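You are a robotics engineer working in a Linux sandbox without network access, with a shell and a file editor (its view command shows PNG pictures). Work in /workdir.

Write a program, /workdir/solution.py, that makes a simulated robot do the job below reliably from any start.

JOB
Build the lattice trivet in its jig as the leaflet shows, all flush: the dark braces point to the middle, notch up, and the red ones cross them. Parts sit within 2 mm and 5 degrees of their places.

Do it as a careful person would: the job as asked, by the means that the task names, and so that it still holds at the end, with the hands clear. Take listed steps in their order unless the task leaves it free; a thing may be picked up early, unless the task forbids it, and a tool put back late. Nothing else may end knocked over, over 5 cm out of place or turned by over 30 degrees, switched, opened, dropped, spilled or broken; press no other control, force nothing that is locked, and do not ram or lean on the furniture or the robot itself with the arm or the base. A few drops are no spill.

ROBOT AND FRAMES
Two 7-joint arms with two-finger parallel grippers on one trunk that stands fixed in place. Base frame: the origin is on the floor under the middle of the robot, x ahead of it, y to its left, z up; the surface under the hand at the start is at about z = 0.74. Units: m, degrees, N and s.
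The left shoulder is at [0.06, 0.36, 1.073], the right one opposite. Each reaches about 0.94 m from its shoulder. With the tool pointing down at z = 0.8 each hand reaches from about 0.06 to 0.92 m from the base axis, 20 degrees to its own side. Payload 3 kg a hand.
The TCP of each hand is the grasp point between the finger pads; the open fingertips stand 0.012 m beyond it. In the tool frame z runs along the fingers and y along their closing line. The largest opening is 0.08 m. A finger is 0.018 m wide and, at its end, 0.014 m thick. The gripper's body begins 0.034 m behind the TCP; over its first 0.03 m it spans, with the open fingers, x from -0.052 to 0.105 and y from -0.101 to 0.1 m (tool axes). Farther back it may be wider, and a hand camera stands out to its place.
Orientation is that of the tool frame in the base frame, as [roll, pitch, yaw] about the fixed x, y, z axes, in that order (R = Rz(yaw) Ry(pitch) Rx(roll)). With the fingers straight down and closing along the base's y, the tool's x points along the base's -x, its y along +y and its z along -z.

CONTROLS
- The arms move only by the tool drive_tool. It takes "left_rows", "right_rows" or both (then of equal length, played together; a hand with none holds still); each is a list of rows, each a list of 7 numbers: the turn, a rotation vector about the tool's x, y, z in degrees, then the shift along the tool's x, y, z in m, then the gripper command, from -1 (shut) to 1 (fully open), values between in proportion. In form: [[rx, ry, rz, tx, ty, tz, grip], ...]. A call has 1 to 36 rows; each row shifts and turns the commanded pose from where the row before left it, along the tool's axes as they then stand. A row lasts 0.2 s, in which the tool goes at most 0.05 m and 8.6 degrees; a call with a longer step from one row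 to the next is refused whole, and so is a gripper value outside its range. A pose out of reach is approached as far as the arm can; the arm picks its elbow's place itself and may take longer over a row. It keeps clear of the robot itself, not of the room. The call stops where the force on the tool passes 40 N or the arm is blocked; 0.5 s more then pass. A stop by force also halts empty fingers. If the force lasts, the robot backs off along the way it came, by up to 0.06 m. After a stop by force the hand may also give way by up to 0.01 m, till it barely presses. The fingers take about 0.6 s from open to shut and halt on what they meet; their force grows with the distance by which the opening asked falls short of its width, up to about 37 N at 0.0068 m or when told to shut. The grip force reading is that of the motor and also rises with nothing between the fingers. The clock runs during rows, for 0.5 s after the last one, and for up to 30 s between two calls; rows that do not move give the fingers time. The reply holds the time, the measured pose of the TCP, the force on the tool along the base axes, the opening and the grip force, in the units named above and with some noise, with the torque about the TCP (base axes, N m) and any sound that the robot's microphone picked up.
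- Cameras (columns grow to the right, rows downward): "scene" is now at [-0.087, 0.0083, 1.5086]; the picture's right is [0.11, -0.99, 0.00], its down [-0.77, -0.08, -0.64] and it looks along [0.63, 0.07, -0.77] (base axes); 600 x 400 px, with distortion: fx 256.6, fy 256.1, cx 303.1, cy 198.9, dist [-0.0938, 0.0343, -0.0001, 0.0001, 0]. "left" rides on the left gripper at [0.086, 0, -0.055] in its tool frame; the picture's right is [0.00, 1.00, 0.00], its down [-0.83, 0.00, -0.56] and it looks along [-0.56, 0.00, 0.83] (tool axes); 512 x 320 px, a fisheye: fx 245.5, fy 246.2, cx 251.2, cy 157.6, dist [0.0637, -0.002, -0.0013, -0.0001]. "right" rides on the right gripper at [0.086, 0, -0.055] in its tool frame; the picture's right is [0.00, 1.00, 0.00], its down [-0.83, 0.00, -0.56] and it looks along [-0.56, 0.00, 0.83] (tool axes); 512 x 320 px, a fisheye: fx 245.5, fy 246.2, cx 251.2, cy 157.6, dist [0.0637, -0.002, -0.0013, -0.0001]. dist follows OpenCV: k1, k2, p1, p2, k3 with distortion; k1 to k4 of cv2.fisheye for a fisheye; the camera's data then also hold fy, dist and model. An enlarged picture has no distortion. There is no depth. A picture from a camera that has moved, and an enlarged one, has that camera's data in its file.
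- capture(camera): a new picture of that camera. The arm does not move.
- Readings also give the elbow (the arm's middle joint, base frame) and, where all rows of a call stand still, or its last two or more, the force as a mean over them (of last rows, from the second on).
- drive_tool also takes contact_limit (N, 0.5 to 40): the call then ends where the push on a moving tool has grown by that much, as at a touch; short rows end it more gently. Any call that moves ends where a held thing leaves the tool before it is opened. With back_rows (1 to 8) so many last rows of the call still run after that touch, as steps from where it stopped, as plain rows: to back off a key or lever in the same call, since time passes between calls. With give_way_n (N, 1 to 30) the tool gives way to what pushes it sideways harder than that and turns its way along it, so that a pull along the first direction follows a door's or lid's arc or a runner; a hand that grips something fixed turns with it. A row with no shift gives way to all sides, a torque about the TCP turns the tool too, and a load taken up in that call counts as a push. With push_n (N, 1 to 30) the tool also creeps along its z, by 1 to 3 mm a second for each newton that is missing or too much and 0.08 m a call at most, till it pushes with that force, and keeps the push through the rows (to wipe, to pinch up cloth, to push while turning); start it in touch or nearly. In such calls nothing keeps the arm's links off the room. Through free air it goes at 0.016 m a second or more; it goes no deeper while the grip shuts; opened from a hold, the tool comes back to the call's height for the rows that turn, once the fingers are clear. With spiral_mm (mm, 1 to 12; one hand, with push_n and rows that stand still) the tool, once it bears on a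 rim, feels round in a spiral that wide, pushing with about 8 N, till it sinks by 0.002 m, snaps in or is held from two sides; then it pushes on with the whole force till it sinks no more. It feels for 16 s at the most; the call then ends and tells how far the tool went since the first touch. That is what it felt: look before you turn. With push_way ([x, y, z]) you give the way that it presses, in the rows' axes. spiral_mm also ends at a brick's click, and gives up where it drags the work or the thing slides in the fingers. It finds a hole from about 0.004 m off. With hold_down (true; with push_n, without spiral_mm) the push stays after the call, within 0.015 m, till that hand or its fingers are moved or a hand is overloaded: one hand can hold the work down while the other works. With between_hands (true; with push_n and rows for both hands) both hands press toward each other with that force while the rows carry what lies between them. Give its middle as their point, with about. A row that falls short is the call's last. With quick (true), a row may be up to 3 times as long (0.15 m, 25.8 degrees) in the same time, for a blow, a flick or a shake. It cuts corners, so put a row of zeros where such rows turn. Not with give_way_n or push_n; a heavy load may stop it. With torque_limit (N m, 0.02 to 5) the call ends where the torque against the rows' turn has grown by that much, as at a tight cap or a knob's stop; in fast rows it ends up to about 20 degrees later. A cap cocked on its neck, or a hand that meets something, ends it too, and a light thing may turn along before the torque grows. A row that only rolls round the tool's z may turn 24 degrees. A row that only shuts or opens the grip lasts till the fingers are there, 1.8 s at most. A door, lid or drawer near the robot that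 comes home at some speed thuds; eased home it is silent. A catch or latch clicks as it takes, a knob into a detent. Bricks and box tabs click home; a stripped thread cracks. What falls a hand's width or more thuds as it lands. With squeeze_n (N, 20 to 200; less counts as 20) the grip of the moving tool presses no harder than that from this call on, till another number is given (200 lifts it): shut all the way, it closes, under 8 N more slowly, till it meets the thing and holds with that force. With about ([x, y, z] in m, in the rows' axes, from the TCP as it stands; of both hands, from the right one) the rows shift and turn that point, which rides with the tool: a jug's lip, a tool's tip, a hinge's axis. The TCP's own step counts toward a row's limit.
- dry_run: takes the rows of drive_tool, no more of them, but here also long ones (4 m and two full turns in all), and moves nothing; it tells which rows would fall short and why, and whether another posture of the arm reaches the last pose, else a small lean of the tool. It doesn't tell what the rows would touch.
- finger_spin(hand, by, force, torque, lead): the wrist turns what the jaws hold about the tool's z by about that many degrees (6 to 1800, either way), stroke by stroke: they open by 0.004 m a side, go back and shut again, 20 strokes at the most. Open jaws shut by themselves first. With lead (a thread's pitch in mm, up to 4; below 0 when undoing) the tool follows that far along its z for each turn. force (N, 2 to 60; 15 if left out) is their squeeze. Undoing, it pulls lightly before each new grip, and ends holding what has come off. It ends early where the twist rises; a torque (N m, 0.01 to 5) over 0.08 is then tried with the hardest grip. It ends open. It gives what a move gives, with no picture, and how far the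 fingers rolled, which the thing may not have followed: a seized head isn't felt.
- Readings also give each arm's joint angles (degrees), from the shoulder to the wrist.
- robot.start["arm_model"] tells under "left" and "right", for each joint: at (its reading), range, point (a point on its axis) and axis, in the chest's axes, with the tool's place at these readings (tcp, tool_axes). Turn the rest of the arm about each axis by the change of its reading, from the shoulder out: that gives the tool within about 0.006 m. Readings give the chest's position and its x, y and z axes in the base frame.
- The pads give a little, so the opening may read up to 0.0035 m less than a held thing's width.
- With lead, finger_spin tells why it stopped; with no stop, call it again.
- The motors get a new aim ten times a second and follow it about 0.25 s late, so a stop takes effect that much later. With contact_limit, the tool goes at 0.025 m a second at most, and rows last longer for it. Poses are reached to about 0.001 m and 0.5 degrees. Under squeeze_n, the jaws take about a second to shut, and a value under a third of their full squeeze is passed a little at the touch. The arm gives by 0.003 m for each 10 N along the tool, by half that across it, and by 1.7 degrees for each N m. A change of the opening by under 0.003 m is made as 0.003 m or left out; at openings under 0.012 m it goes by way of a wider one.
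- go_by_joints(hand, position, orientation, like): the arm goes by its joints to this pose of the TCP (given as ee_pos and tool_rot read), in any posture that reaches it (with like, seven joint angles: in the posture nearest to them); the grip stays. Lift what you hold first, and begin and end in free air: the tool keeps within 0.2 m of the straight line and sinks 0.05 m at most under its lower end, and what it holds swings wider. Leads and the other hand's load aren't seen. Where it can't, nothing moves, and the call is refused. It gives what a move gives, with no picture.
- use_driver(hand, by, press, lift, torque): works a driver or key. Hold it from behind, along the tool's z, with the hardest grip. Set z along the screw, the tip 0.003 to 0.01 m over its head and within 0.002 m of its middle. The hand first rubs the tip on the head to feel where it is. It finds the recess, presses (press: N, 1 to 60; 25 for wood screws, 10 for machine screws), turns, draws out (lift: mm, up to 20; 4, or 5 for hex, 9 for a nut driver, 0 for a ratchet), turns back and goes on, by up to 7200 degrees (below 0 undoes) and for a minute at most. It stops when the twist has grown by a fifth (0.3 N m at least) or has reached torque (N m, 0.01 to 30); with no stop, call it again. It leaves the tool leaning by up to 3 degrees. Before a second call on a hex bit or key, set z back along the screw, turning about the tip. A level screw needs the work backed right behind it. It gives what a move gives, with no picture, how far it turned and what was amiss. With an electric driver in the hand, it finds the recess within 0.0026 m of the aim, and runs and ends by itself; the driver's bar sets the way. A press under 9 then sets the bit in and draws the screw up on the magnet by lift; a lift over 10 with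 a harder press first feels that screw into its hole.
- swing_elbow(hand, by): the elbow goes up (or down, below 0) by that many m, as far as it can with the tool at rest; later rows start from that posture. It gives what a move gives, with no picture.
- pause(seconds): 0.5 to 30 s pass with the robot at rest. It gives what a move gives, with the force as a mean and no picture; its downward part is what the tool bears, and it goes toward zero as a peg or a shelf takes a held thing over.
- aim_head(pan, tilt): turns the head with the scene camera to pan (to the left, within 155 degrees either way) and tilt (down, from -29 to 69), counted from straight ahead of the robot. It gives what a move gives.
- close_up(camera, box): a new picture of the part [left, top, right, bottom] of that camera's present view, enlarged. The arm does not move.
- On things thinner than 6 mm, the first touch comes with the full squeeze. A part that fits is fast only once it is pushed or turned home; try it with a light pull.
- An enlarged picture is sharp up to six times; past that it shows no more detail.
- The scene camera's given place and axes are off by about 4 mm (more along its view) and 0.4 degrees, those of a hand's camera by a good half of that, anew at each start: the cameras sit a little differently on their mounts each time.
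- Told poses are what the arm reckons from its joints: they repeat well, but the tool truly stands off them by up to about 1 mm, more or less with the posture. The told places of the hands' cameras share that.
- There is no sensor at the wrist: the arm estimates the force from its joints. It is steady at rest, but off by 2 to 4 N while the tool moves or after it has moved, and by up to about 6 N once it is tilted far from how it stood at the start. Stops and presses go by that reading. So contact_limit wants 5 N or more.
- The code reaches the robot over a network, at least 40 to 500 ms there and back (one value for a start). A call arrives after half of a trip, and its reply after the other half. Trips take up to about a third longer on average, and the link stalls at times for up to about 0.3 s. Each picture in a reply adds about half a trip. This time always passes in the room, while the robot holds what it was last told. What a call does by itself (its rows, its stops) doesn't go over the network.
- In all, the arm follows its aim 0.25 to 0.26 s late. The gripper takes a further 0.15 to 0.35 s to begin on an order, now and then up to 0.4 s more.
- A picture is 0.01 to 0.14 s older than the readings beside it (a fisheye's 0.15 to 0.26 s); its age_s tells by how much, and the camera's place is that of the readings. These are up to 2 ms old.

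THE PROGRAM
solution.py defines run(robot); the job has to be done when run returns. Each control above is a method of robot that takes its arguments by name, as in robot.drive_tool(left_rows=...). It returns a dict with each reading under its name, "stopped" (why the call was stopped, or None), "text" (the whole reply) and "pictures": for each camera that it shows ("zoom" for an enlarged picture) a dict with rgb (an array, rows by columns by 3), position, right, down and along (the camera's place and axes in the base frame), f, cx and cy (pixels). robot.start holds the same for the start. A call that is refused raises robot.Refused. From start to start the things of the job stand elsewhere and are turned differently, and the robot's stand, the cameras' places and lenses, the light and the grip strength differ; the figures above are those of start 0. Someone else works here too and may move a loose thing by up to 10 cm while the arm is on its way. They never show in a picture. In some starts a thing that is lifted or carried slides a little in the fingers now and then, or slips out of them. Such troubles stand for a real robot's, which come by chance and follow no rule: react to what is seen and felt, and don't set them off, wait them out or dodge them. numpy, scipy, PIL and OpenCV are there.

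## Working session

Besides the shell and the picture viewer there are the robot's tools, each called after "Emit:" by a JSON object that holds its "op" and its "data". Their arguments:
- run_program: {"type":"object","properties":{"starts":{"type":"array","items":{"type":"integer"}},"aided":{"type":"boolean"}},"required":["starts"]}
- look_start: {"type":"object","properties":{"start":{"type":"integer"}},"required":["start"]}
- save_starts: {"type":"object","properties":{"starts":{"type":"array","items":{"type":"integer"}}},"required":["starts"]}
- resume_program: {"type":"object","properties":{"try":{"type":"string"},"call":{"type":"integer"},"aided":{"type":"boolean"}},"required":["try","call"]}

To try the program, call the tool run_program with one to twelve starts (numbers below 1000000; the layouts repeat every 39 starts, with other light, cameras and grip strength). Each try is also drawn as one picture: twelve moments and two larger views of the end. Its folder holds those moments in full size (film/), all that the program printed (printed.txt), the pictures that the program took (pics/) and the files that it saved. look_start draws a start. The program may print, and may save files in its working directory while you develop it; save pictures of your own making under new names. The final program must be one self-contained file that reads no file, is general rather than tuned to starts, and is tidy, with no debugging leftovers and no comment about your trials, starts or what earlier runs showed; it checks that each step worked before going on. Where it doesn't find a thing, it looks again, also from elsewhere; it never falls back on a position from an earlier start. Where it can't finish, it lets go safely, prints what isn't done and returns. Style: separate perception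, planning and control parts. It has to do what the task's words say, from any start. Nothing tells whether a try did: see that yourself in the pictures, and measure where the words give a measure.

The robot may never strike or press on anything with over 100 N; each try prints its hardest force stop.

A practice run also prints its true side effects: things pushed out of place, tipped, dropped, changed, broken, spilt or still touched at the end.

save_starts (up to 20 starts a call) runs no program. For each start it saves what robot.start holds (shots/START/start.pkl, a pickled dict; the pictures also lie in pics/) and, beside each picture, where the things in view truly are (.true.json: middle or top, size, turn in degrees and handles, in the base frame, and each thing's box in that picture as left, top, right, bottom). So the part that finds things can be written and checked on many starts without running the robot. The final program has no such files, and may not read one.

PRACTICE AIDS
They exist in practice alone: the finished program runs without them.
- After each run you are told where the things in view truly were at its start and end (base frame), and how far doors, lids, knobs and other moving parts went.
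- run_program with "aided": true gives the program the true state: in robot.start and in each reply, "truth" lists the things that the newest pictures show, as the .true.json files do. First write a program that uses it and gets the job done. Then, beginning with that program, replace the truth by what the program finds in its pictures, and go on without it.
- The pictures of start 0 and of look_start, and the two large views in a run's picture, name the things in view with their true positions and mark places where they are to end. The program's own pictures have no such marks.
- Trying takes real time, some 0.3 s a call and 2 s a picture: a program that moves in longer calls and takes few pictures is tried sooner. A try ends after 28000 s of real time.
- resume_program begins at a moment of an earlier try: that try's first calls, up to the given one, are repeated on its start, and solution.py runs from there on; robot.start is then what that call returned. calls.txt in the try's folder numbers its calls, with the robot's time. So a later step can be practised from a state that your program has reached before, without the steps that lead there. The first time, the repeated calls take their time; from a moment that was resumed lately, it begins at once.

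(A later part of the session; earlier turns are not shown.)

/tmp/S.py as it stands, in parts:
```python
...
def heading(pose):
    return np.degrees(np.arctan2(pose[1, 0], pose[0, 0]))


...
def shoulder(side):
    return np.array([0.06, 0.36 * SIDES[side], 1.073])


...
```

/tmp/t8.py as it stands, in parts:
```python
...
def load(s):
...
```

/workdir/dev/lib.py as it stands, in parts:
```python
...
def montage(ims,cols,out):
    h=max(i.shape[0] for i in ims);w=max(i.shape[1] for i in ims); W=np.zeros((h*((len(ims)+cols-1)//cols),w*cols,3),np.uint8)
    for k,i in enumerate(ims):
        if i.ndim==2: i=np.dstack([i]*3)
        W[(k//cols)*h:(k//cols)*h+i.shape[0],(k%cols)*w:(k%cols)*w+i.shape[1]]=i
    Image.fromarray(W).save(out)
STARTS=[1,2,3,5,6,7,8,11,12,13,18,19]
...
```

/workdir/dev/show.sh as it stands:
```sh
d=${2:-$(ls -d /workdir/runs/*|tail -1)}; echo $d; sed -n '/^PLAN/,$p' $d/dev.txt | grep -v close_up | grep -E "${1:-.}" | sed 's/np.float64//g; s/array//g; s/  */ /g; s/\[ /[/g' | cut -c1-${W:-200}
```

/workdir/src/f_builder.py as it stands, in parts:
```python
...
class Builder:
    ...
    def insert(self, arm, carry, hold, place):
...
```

```bash
cd /workdir; W=70 bash dev/show.sh 'PLAN|LOWERED|ENDS|CHECK|PUSHED|PRESSED|Error|Setback' | head -100
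```

```text
/workdir/runs/015_start18
PLAN lower bar 1 ('right', (0.27), ([449.41, -184.88]), 'pick', ([-180
 LOWERED [0.07 -0.1 -0.63 -0.36 -0.13 0.01]
 ENDS [0.71 0.29]
 PUSHED [0.07 -0.8 -0.52 -0.36 -0.13 0.01]
 CHECK [0.07 0.28 0.42 0.12 0.2 -0.02] 0.98
PLAN lower bar 2 ('right', (0.29), ([518.35, -188.85]), 'pick', ([180.
 LOWERED [-0.55 -0.18 -1.96 0.26 -0.47 0.01]
 ENDS [7.09 0.68]
 ENDS [7.14 0.53]
 ENDS [0.25 0.54]
 PUSHED [0.16 -0.69 -0.27 -0.34 0.03 0.11]
 CHECK [0.14 -0.67 0.37 -0.19 0.14 -0. ] 0.97
PLAN lower bar 3 ('right', (0.32), ([597.55, -206.34]), 'pick', ([180.
 LOWERED [-0.35 0.42 -6.6 0.17 0.03 -0.02]
 ENDS [8.34 6.3 ]
 ENDS [0.09 0.65]
 PUSHED [-0.34 -0.8 -0.6 -0.03 0.33 -0.12]
 CHECK [-0.1 0.28 0.58 0.16 0.18 0. ] 0.98
PLAN lower bar 4 ('right', (0.35), ([665.32, -181.78]), 'pick', ([-180
 LOWERED [0.03 0.04 -0.45 -0.38 0.02 -0.11]
 ENDS [0.63 0.31]
 PUSHED [-0.27 -0.26 -0.44 -0.38 0.02 -0.11]
 CHECK [0.21 -0.33 0.43 0.22 0.18 0.07] 0.98
PLAN upper bar 1 ('left', (0.31), ([589.88, 382.34]), 'pick', ([180. ,
 LOWERED [0.81 0.64 0.29 -0.27 -0.03 -0.03]
 ENDS [0.4 0.16]
 PUSHED [0.81 0.74 0.29 -0.27 -0.03 -0.03]
 CHECK [-0.36 0.04 -0.69 0.41 0.25 -0. ] 0.98
PLAN upper bar 2 ('left', (0.33), ([624.66, 334.04]), 'pick', ([180. ,
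 LOWERED [0.47 0.13 0.19 -0.06 -0.01 -0.08]
 ENDS [1. -0.19]
 PUSHED [0.67 0.23 0.19 -0.06 -0.01 -0.08]
 CHECK [-0.32 -0.06 -0.35 0.19 0.13 -0.02] 0.98
PLAN upper bar 3 ('left', (1.75), ([638.48, 288.47]), 'pick', ([180. ,
 LOWERED [-0.1 0.25 0.95 -0.15 0.07 -0. ]
 ENDS [0.71 0.88]
 PUSHED [0. 0.25 1.05 -0.15 -0.03 0.1 ]
 CHECK [0.6 0.24 -0.45 0.06 0.06 0.07] 0.92
PLAN upper bar 4 ('left', (1.67), ([639.57, 257.02]), 'pick', ([180. ,
 LOWERED [0.1 0.12 0.53 -0.1 0.2 -0.07]
 ENDS [1.61 -2.37]
 ENDS [2.24 -2.56]
 ENDS [0.45 0.19]
 PUSHED [0.5 -1.18 0.73 -0.1 0.3 -0.07]
 CHECK [-0.67 -0.29 1.51 0.54 -0.74 0.14] 0.87
PLAN dark brace 1 ('right', (1.16), ([606.09, -355. ]), 'pick', ([180.
 LOWERED [-1.86 0.45 -16.24 0.06 0.02 -0.09]
 ENDS [16.45 16.35]
 ENDS [0.37 0.53]
 PUSHED [-0.47 -0.49 0.31 -0.26 0.02 -0.19]
 CHECK [-0.47 -0.06 0.05 1.85 -0.75 -0.28] 0.77
PLAN dark brace 2 ('right', (0.41), ([802. , -285.54]), 'pick', ([180.
 LOWERED [-0.05 -0.55 -0.12 -0.17 -0. -0.06]
 ENDS [0.94 1.25]
 PUSHED [-0.05 -1.12 -0.12 0.03 -0. -0.16]
 CHECK [0.31 -0.25 0.47 -1.89 1.1 -0.51] 0.78
PLAN dark brace 3 ('right', (0.46), ([705.51, -158.4 ]), 'pick', ([180
 LOWERED [0.02 0.16 -0. 0.02 0.03 0.16]
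 ENDS [1.15 0.64]
 PUSHED [-0.05 -0.76 -0.01 0.32 0.03 0.16]
 CHECK [0.11 -0.72 0.33 -1.76 1.12 -0.56] 0.77
PLAN dark brace 4 ('right', (0.39), ([738.89, -175.66]), 'pick', ([-18
 LOWERED [0.45 -0.11 -0.31 0.28 0.07 -0.07]
 ENDS [0.35 -0.92]
 PUSHED [0.38 -0.46 -0.31 0.28 0.07 -0.07]
 CHECK [0.51 0.23 0.3 0.13 1.52 0.09] 0.79
PLAN red brace 1 ('left', (2.04), ([679.62, 468.91]), 'pick', ([180. ,
 LOWERED [-0.73 0.13 -6.72 0.11 0.04 0.04]
 ENDS [6.95 7.52]
 ENDS [-2.23 -2.12]
 CHECK [-0.31 -0.07 -0.69 0.27 0.17 -0.26] 0.68
 PRESSED 16.949999999999932
 CHECK [-0.56 -0.08 -1.06 0.22 0.05 -0.19] 0.72
PLAN red brace 2 ('left', (2.07), ([557.47, 460.68]), 'pick', ([180. ,
 LOWERED [-0.18 0.18 -7.66 0.05 0.18 -0.1 ]
 ENDS [6.64 8.09]
 ENDS [0.48 7.02]
 ENDS [-2.85 7.49]
 CHECK [-0.66 0.56 -1.39 1. -0.29 -0.56] 0.54
 PRESSED 29.54999999999984
 CHECK [-0.39 -0.01 -1.29 1.75 0.25 -1.22] 0.6
```

```bash
cd /workdir; ls runs/015_start18/o0*.jpg | tail -32 | xargs -n1 basename | tr '\n' ' '; W=170 bash dev/show.sh 'PLAN|SIGHT|LOWERED|LANDED|stopped|n=35' | sed 's/stopped in.*/STOP/' | sed -n '/dark brace 1/,$p' | grep -v "^ #"
```

```text
o0259_sight.jpg o0263_check.jpg o0266_settle.jpg o0275_sight.jpg o0282_sight.jpg o0287_sight.jpg o0291_check.jpg o0293_settle.jpg o0305_sight.jpg o0310_sight.jpg o0312_sight.jpg o0316_check.jpg o0318_settle.jpg o0329_sight.jpg o0334_sight.jpg o0338_sight.jpg o0342_check.jpg o0349_settle.jpg o0360_sight.jpg o0366_sight.jpg o0374_sight.jpg o0376_sight.jpg o0380_check.jpg o0386_check.jpg o0388_settle.jpg o0399_sight.jpg o0403_sight.jpg o0406_sight.jpg o0408_sight.jpg o0410_sight.jpg o0414_check.jpg o0422_check.jpg PLAN dark brace 1 ('right', (1.16), ([606.09, -355. ]), 'pick', ([180. , 7. , 6.57]), 'put', ([-180. , 7. , -134.92]), (0.023))
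 SIGHT h [-0.36 -0.08 0.69 0.12 0.03 0.05] arm [-0.23 -0.11 0.17 0.03] part-goal [0.57 -0.19 36.77 -0.19 -0.58 0.36] sup 0.93 0.99 lat [0.75 0.45 0.03]
 SIGHT h [-0.25 -0.07 0.73 0.13 0.01 0.02] arm [0.17 0.48 0.31 -0.03] part-goal [0.27 -0.11 20.44 0.07 -0.02 -0.02] sup 0.95 0.99 lat [0.14 0.53 -0. ]
 LANDED [-2.23 0.17 -20.33 0.07 0.02 0.01]
 LOWERED [-1.86 0.45 -16.24 0.06 0.02 -0.09]
 SIGHT h [-0.41 -0.07 0.65 0.05 0.07 0.02] arm [0.08 0.37 0.18 0.01] part-goal [-0.11 -0.2 16.4 -0.03 0.02 0.01] sup 0.94 0.99 lat [0.1 0.54 0.04]
 SIGHT h [0.48 0.05 1.05 0.02 -0.22 0.22] arm [0.24 0.1 -0.08 -0.06] part-goal [0.3 0.84 0.45 -0.31 -0.26 0.47] sup 0.9 0.99 lat [0.08 0.33 -0.02]
PLAN dark brace 2 ('right', (0.41), ([802. , -285.54]), 'pick', ([180. , 0. , -44.4]), 'put', ([180. , 0. , -44.95]), (0.023))
 SIGHT h [0.29 -0.06 -0.44 -0.3 0.23 -0.02] arm [0.1 -0.28 -0.03 0.08] part-goal [-0.73 -0.52 37.14 -0.25 0.25 0.73] sup 0.83 0.9 lat [-0.18 0.14 -0.19]
 SIGHT h [0.33 -0.09 -0.42 -0.18 0.26 0.03] arm [0.1 -0.29 0.01 0.07] part-goal [0.43 0.36 20.13 -0.07 0. -0.14] sup 0.85 0.9 lat [-0.19 0.14 -0.17]
 LANDED [-0.05 0.13 -20.53 -0.27 -0. -0.06]
 LOWERED [-0.05 -0.55 -0.12 -0.17 -0. -0.06]
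 SIGHT h [1.93 -0.03 0.62 -0.23 -0.03 0.1 ] arm [0.05 -0.54 0.08 0.02] part-goal [1.49 0.88 1.1 -0.17 -0.29 0.16] sup 0.72 0.91 lat [-0.22 0.12 -0.16]
PLAN dark brace 3 ('right', (0.46), ([705.51, -158.4 ]), 'pick', ([180., 0., -86.]), 'put', ([180. , 0. , -45.08]), (0.017))
 SIGHT h [0.27 0.03 0.91 0.31 -0.1 -0.11] arm [-0.12 -0.25 0.14 0.01] part-goal [-0.26 -0.68 38.12 -0.57 -0.09 0.22] sup 0.94 0.97 lat [-0.32 0.2 -0. ]
 SIGHT h [0.37 -0.01 0.97 0.28 -0.07 -0.06] arm [-0.05 0.01 0.21 0.02] part-goal [0.06 -0.21 20.3 0.02 0.07 -0.06] sup 0.96 1.0 lat [-0.29 0.17 0. ]
 LANDED [0.05 0.31 -20.3 0.02 -0.07 0.06]
 LOWERED [0.02 0.16 -0. 0.02 0.03 0.16]
 SIGHT h [1.53 0.04 1.78 0.23 0.29 -0.01] arm [-0.05 -0.18 0.13 -0.01] part-goal [1.15 -0.07 0.9 0.05 0.26 -0.06] sup 0.72 0.98 lat [-0.15 0.28 -0.01]
PLAN dark brace 4 ('right', (0.39), ([738.89, -175.66]), 'pick', ([-180. , 0. , -92.34]), 'put', ([180. , 0. , 45.06]), (0.023))
 SIGHT h [-0.87 -0.07 -0.15 -0.13 0.1 -0.04] arm [0.45 -0.18 -0.12 0.04] part-goal [0.02 0.76 36.63 0.28 0.73 0.22] sup 0.96 0.97 lat [-0.35 -0.32 0.03]
 SIGHT h [-0.61 -0.1 -0.92 -0.07 -0.08 0.08] arm [0.22 -0.32 0.02 0.09] part-goal [-0.31 -0.06 19.81 0.28 -0.07 0.07] sup 0.96 0.98 lat [-0.29 -0.11 0.05]
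 LANDED [-0.14 0.17 -19.51 0.28 0.07 -0.07]
 LOWERED [0.45 -0.11 -0.31 0.28 0.07 -0.07]
 SIGHT h [-1.25 -0. -1.18 -0.01 0.96 0.12] arm [0.18 -0.04 0.36 0.05] part-goal [-0.3 0.22 -0.28 0.28 0.94 0.14] sup 0.87 1.0 lat [-0.05 -0.22 0.07]
PLAN red brace 1 ('left', (2.04), ([679.62, 468.91]), 'pick', ([180. , 0. , 1.09]), 'put', ([180. , 0. , 135.14]), (0.023))
 SIGHT h [0.37 -0.16 -0.23 -0.05 -0.15 0.23] arm [-0.04 0.24 0.07 -0.01] part-goal [0.87 -0.86 -37.52 -0.08 -0.15 0.49] sup 0.92 0.89 lat [0. -0.03 0. ]
 SIGHT h [-0.14 -0.11 0.14 0.06 -0.54 0.11] arm [0.16 0.05 -0.11 -0.05] part-goal [-0.14 -0.23 -19.52 0.01 -0.46 -0.16] sup 0.91 0.91 lat [0.03 -0.06 -0. ]
 LANDED [0.09 0.07 -11.32 0.11 0.14 0.04]
 LOWERED [-0.73 0.13 -6.72 0.11 0.04 0.04]
 SIGHT h [-1.45 -0.16 -0.29 -0.04 -0.06 0.14] arm [0.17 -0.01 -0.21 -0.01] part-goal [-2.2 0.05 -15.23 0.06 0.58 0.14] sup 0.6 0.94 lat [-0.06 -0.07 0.03]
 SIGHT h [-2.52 -0.08 0.73 0.08 -0.12 0.14] arm [0.09 -0.04 -0.32 -0.07] part-goal [-3.34 0.04 -5.82 0.12 0.17 -0.37] sup 0.72 0.95 lat [-0.47 -0.01 -0. ]
PLAN red brace 2 ('left', (2.07), ([557.47, 460.68]), 'pick', ([180. , 0. , 3.32]), 'put', ([180. , 0. , 45.07]), (0.017))
 SIGHT h [-1.37 -0.06 1.22 -0.21 -0.97 0.15] arm [0.25 -0.01 -0.3 -0.01] part-goal [-2.05 0.12 -36.24 -0.48 -0.93 1.06] sup 0.9 0.93 lat [-0.17 0.2 -0.15]
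 SIGHT h [-0.88 -0.06 0.68 -0.42 -0.42 0.14] arm [-0.02 -0.03 -0.3 0.03] part-goal [0.41 -0.26 -21.05 0.05 0.58 0. ] sup 0.95 0.94 lat [-0.17 0.16 -0.14]
 LANDED [0.13 -0.27 -12.06 0.05 -0.12 0. ]
 LOWERED [-0.18 0.18 -7.66 0.05 0.18 -0.1 ]
 SIGHT h [-1.2 -0.14 0.89 0.1 0.5 0.01] arm [0.11 0.08 -0.21 0.01] part-goal [-0.37 0.31 -15.36 0.48 1.1 -0.24] sup 0.94 0.93 lat [-0.21 0.16 -0.13]
 SIGHT h [-1.64 -0.13 1.12 -0.02 4.18 0.14] arm [0.04 -0.24 -0.45 0.03] part-goal [-1.15 0.39 -11.76 -0.01 4.93 -0.08] sup 0.92 0.93 lat [0.09 0.16 -0.11]
 SIGHT h [-0.98 -0.07 0.51 0.02 6.98 0.09] arm [-0.15 0.1 -0.5 0. ] part-goal [-1.43 0.03 -10.32 0.39 7.92 0.16] sup 0.88 0.92 lat [-0.08 0.36 -0.03]
```

```bash
cd /workdir; cat dev/mont.py; python3 - <<'EOF'
import sys; sys.path.insert(0,'/workdir/dev')
from lib import *
ims=[np.array(Image.open(f'runs/015_start18/{n}.jpg'))[200:1000,150:900] for n in ('o0305_sight','o0312_sight','o0316_check','o0403_sight','o0406_sight','o0422_check')]
montage(ims,3,'/tmp/a.png')
EOF
```

```text
import sys
from PIL import Image
def mont(files,out,cols=3,scale=1.0):
    ims=[Image.open(f).convert('RGB') for f in files]
    ims=[i.resize((int(i.width*scale),int(i.height*scale)),Image.LANCZOS) for i in ims]
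    w=max(i.width for i in ims);h=max(i.height for i in ims)
    W=Image.new('RGB',(w*cols,h*((len(ims)+cols-1)//cols)))
    for k,i in enumerate(ims): W.paste(i,((k%cols)*w,(k//cols)*h))
    W.save(out)
if __name__=='__main__':
    mont(sys.argv[4:],sys.argv[1],int(sys.argv[2]),float(sys.argv[3]))
```

View /tmp/a.png

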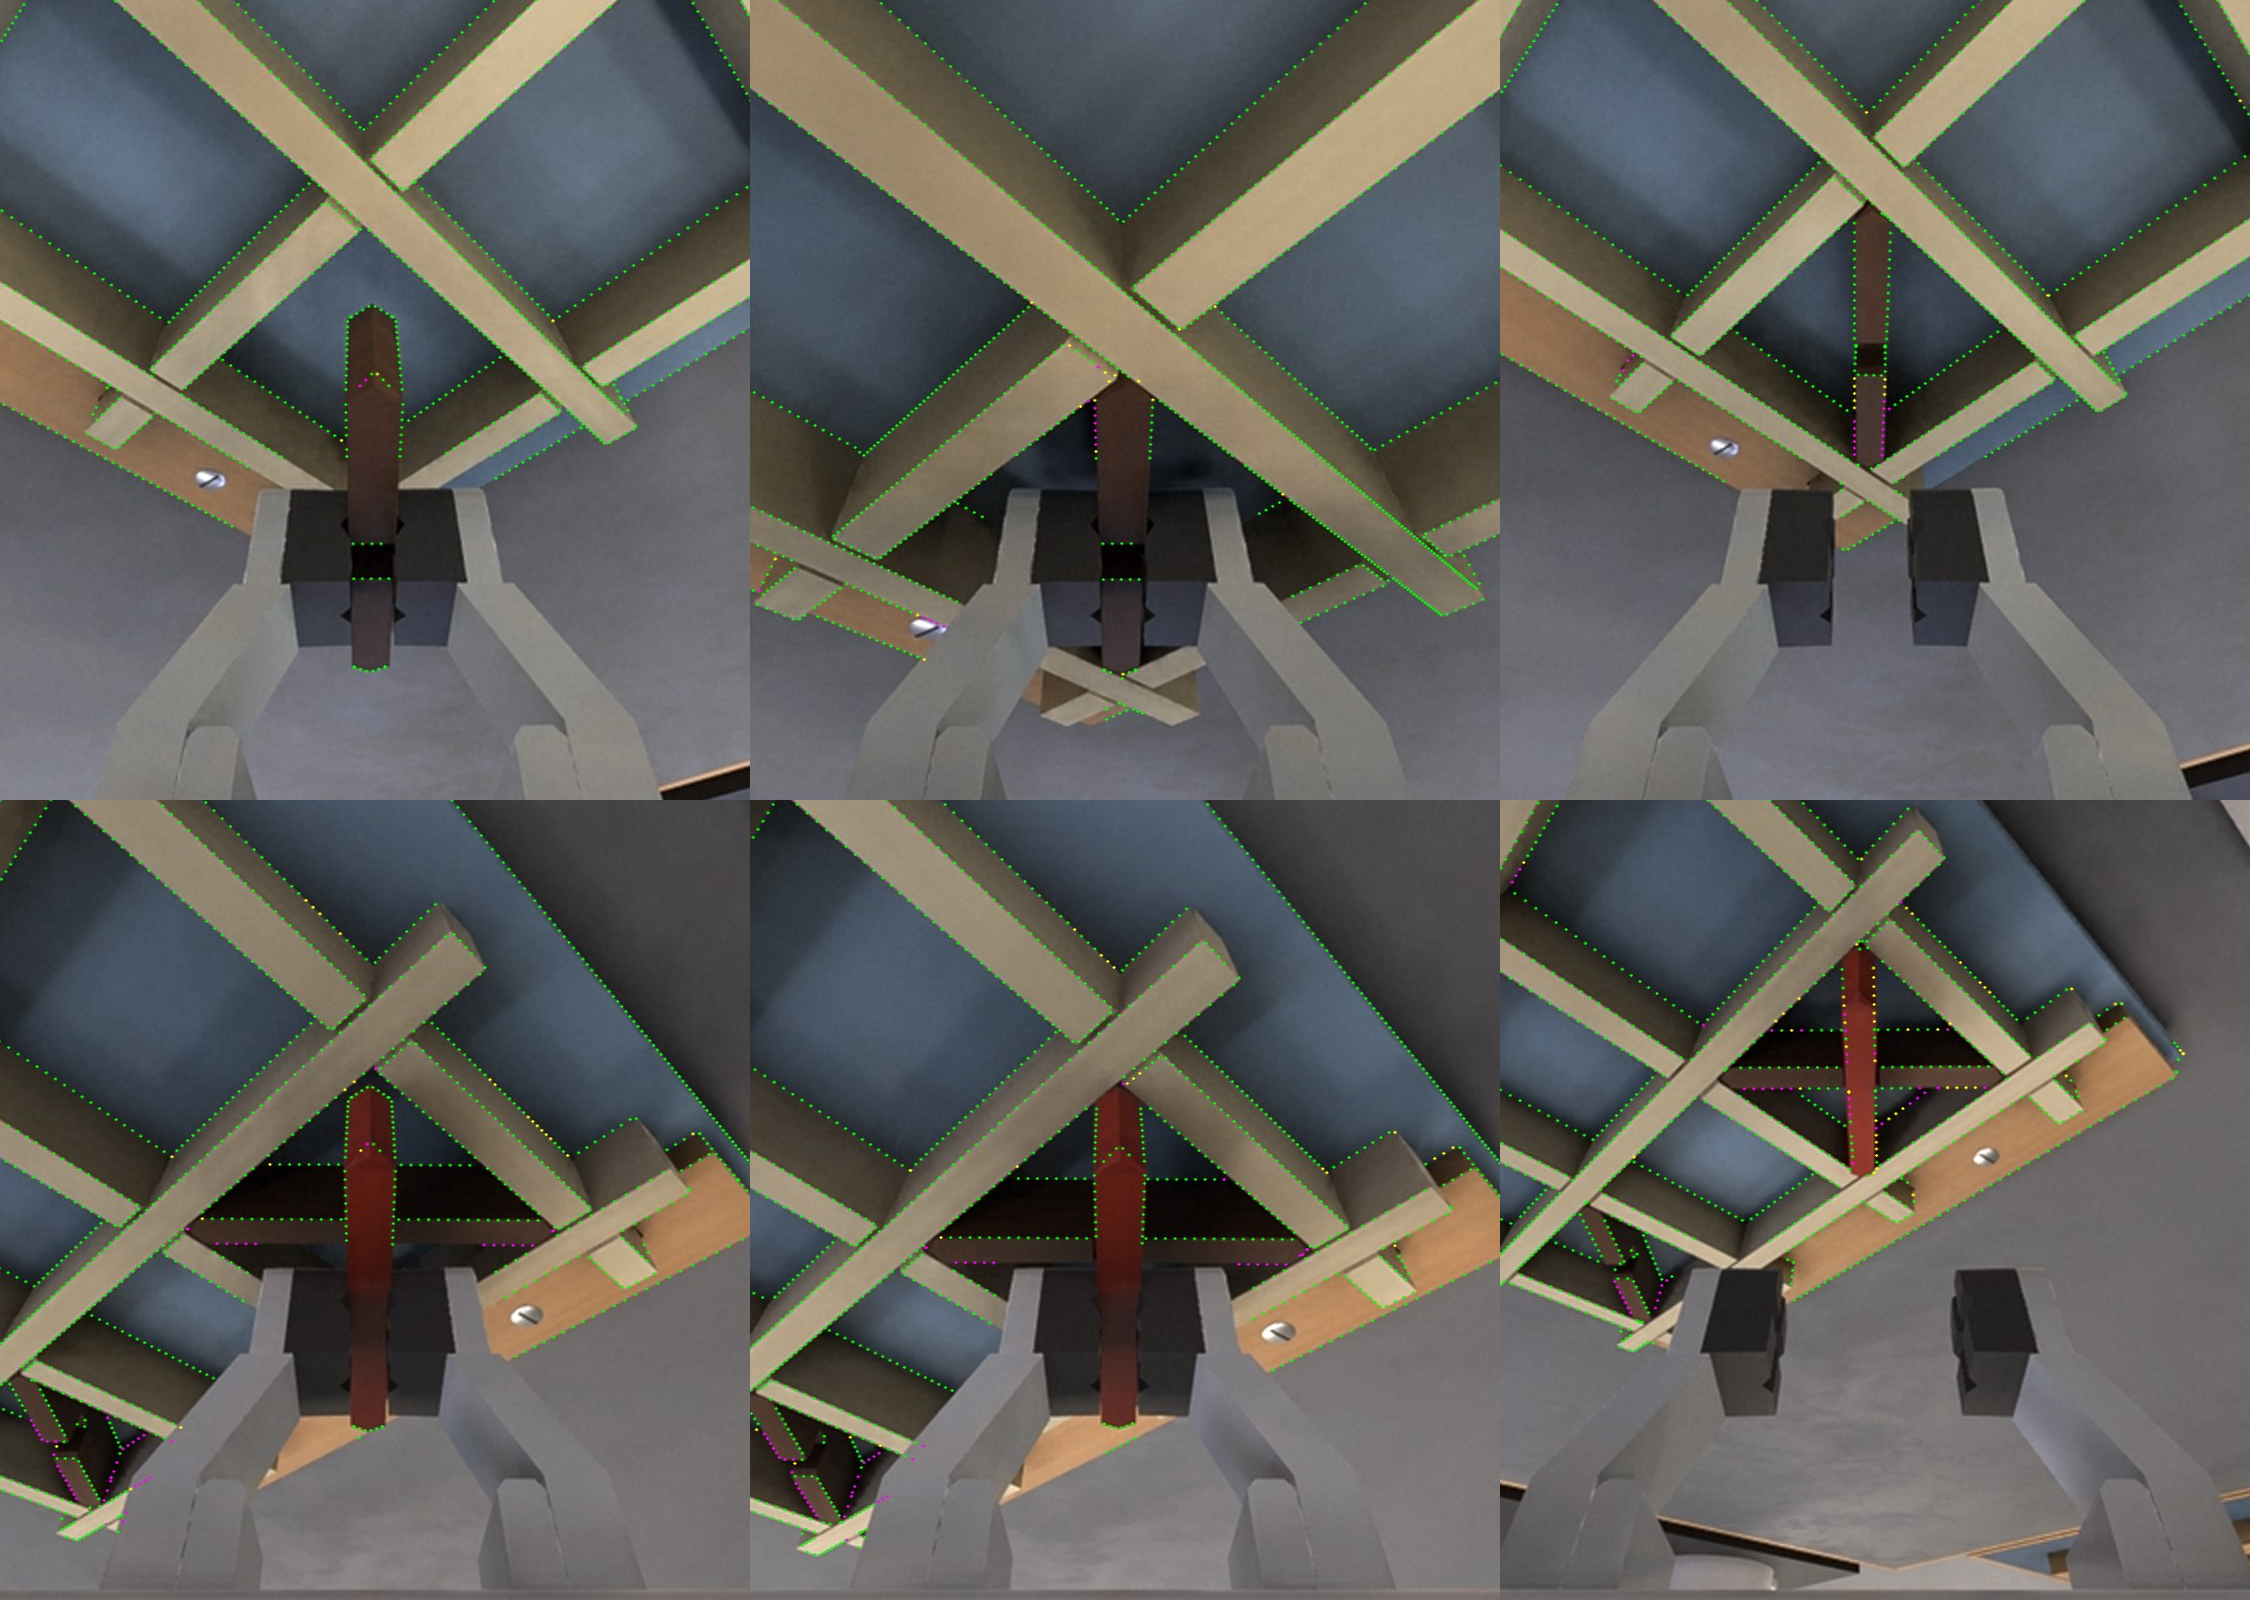

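```bash
cd /workdir; W=170 bash dev/show.sh 'PLAN|SIGHT|LOWERED|LANDED|CHECK|close' | sed -n '/upper bar 4/,/dark brace 1/p'; grep -n "" runs/015_start18/dev.txt | sed -n '/PLAN upper bar 4/,/PLAN dark brace 1/p' | grep close_up | awk '{print $2}' | tr '\n' ' '
```

```text
PLAN upper bar 4 ('left', (1.67), ([639.57, 257.02]), 'pick', ([180. , 0. , 0.38]), 'put', ([180. , 0. , 0.01]), (0.024))
 SIGHT h [0.6 -0.16 1.71 0.27 0.9 0.06] arm [-0.16 0.04 -0.43 -0.07] part-goal [0.82 -0.99 -35.69 -0.05 1.07 0.41] sup 0.76 0.84 lat [0.54 -0.44 0.05]
 SIGHT h [-0.46 -0.14 1.3 -0.14 -0.05 0.1 ] arm [0.05 -0.05 -0.27 -0.1 ] part-goal [-0.7 0.24 -20.64 -0.5 -0.8 -0.07] sup 0.81 0.9 lat [0.44 -0.32 -0.04]
 LANDED [-0.1 -0.01 -20.27 -0.1 0.2 0.03]
 LOWERED [0.1 0.12 0.53 -0.1 0.2 -0.07]
 SIGHT h [-1.91 -0.17 1.24 -0.07 -1.21 0.21] arm [0.13 0.21 -0.52 -0. ] part-goal [-1.24 0.2 0.38 0.03 -1.02 0.15] sup 0.86 0.9 lat [0.43 -0.47 -0.03]
 SIGHT h [-2.12 -0.18 0.84 -0.23 -1.52 0.23] arm [0.06 0.21 -0.51 0.03] part-goal [-1.34 -0.03 0.16 -0.16 -1.26 0.06] sup 0.84 0.87 lat [0.4 -0.35 -0.07]
 SIGHT h [-0.73 -0.24 0.2 0.24 -0.36 0.08] arm [0.08 0.16 -0.46 0.06] part-goal [0.4 -0.54 -0.32 0.34 -0.1 0.12] sup 0.74 0.86 lat [0.31 0.29 0.01]
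 CHECK [-0.67 -0.29 1.51 0.54 -0.74 0.14] 0.87
PLAN dark brace 1 ('right', (1.16), ([606.09, -355. ]), 'pick', ([180. , 7. , 6.57]), 'put', ([-180. , 7. , -134.92]), (0.023))
#210 #216 #219 #226 #228 #230 #234 
```

```bash
cd /workdir; python3 - <<'EOF'
import sys; sys.path.insert(0,'/workdir/dev')
from lib import *
ims=[np.array(Image.open(f'runs/015_start18/{n}.jpg'))[0:960,230:800] for n in ('o0219_sight','o0226_sight','o0234_check')]
montage(ims,3,'/tmp/a.png')
EOF
```

```text
(no output)
```

View /tmp/a.png

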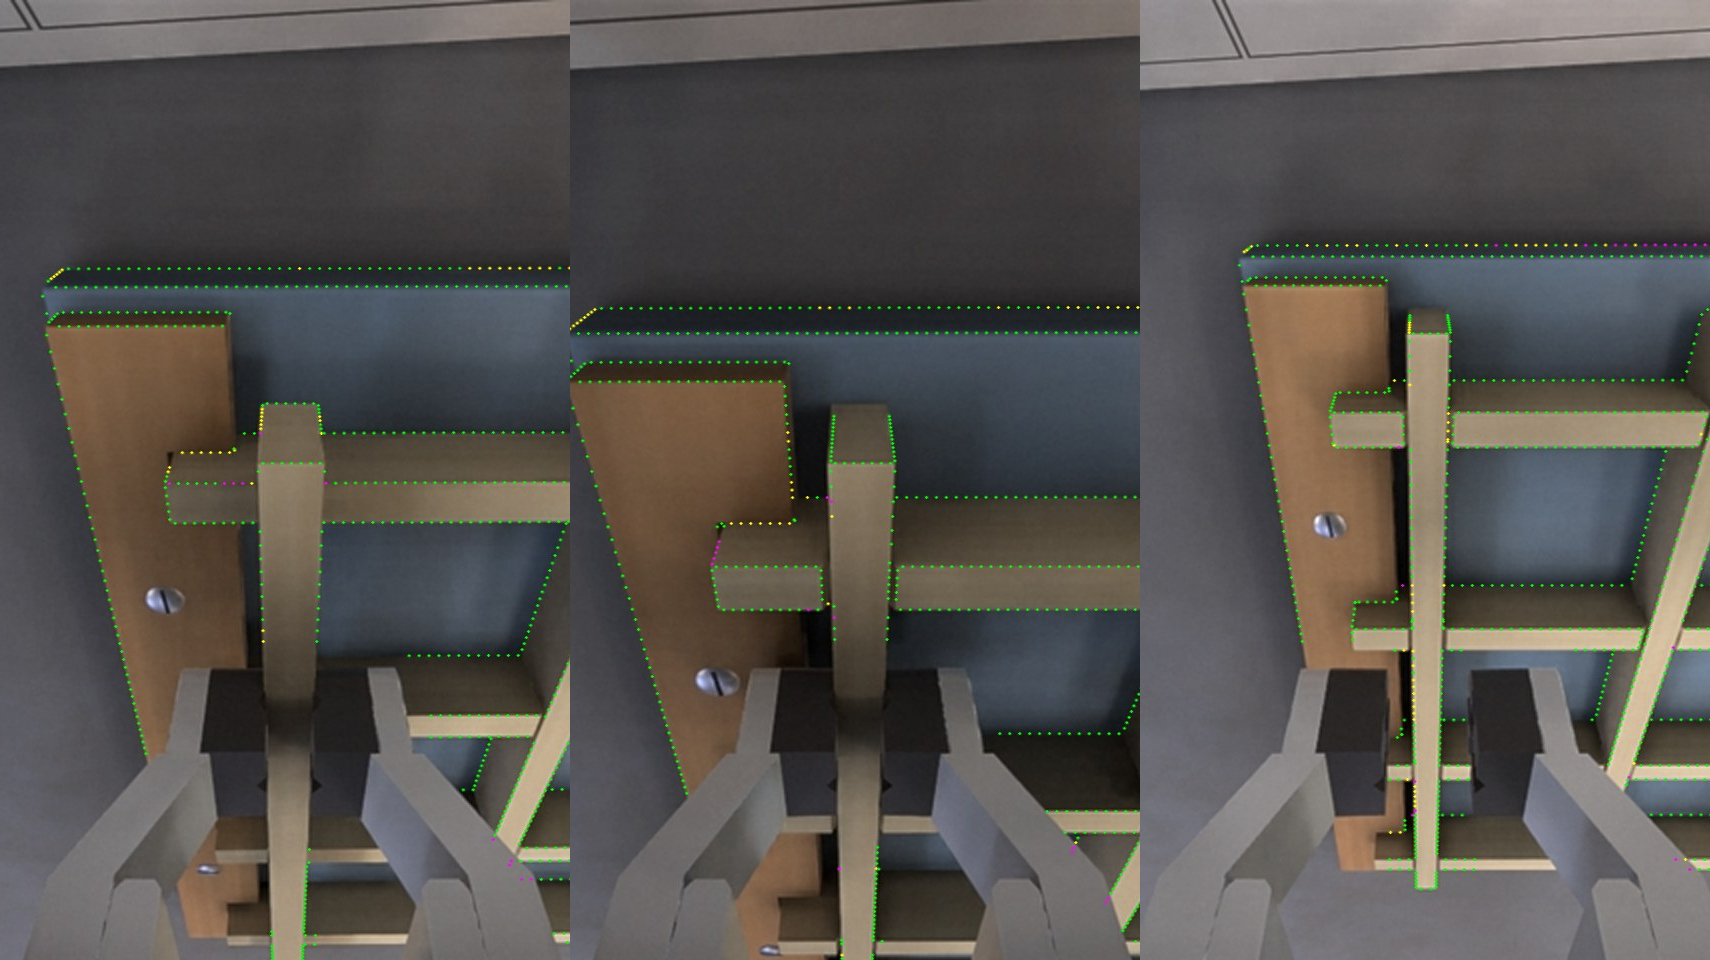

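```bash
cd /workdir; cat /tmp/t5.py | head -30; cat > /tmp/t13.py <<'EOF'
import sys; sys.path.insert(0,'/workdir/dev')
from lib import *
for s in STARTS:
    jp,lp,E,P=pickle.load(open(f'/workdir/dev/layout{s}.pkl','rb'))
    out=[]
    for n,p in P:
        side='left' if p[1,3]>0 else 'right'; d=p[:2,3]-shoulder(side)[:2]; r=norm(d); a=(heading(p)-np.degrees(np.arctan2(d[1],d[0]))+90)%180-90
        rel=(p[:2,3]-jp[:2,3])*1e3
        if r>.77: out.append(f'{n[0]} r={r*1e3:.0f} a={a:.0f} rel=({rel[0]:.0f},{rel[1]:.0f})')
    R=np.array([(p[:2,3]-jp[:2,3])*1e3 for n,p in P])
    print(s,(jp[:2,3]*1e3).round(),'x',R[:,0].min().round(),R[:,0].max().round(),'y',R[:,1].min().round(),R[:,1].max().round(),' | '.join(out))
EOF
python3 /tmp/t13.py
```

```text
import sys; sys.path.insert(0,'/workdir/dev')
from lib import *
K={k.name:k for k in(BAR,DARK,RED)}
def scene_of(s):
    j,lf,E,P=pickle.load(open(f'/workdir/dev/layout{s}.pkl','rb'))
    d=shift(z=.752-j[2,3])
    sc=Scene(Frame(d@j,solid=JIG)); sc.leaflet=Frame(d@lf,solid=LEAFLET); sc.wall=Frame(sc.table@shift(E[0]),solid=WALL)
    sc.middle=sc.table@shift((E[0]-E[2])/2,(E[1]-E[3])/2); sc.half_size=np.array([(E[0]+E[2])/2,(E[1]+E[3])/2])-.015
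    sc.loose=[Part(K[n],d@p) for n,p in P]; return sc
if __name__=='__main__':
  for s in STARTS:
    sc=scene_of(s); out=[]; t=time.time()
    for pl in leaflet_steps():
        c=plan_placing(sc,[p for p in sc.loose if p.kind is pl.kind and p.stance==pl.stance],pl)
        if c: sc.loose.remove(c.part); out.append(f'{c.side[0]}{c.cost:.1f}')
        else: out.append('--')
        sc.built.append(Part(pl.kind,pl.pose,sc.lattice))
    print(s,' '.join(out),round(time.time()-t,1),[(p.kind.name,(p.pose[:2,3]*1e3).round().tolist(),round(heading(p.pose))) for p in sc.loose])
1 [674.  39.] x -232.0 262.0 y -319.0 408.0 d r=881 a=-69 rel=(262,-316)
2 [633.  38.] x -207.0 260.0 y -486.0 395.0 b r=835 a=-78 rel=(260,-339)
3 [623. -15.] x -186.0 231.0 y -411.0 418.0 b r=798 a=60 rel=(231,-411)
5 [717.  35.] x -276.0 135.0 y -430.0 420.0 d r=808 a=67 rel=(135,-237) | d r=786 a=-30 rel=(125,-312)
6 [629.  37.] x -149.0 251.0 y -332.0 422.0 r r=771 a=-1 rel=(201,355) | d r=823 a=9 rel=(251,-322)
7 [731.  30.] x -199.0 194.0 y -462.0 399.0 r r=805 a=32 rel=(132,397) | d r=868 a=-66 rel=(194,-310) | d r=797 a=53 rel=(109,-225)
8 [620. 137.] x -275.0 255.0 y -338.0 175.0 d r=830 a=33 rel=(255,-338)
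11 [625. 147.] x -253.0 221.0 y -385.0 184.0 d r=834 a=57 rel=(221,-227)
12 [728. -69.] x -253.0 154.0 y -369.0 415.0 d r=822 a=-38 rel=(154,-319) | d r=794 a=66 rel=(120,-191)
13 [623.  40.] x -250.0 260.0 y -450.0 384.0 b r=824 a=51 rel=(260,-409)
18 [629.  82.] x -177.0 176.0 y -440.0 384.0 
19 [725.  89.] x -230.0 195.0 y -478.0 398.0 r r=860 a=-19 rel=(195,275) | d r=773 a=73 rel=(75,-223) | d r=815 a=70 rel=(132,-277) | d r=857 a=66 rel=(172,-267)
```

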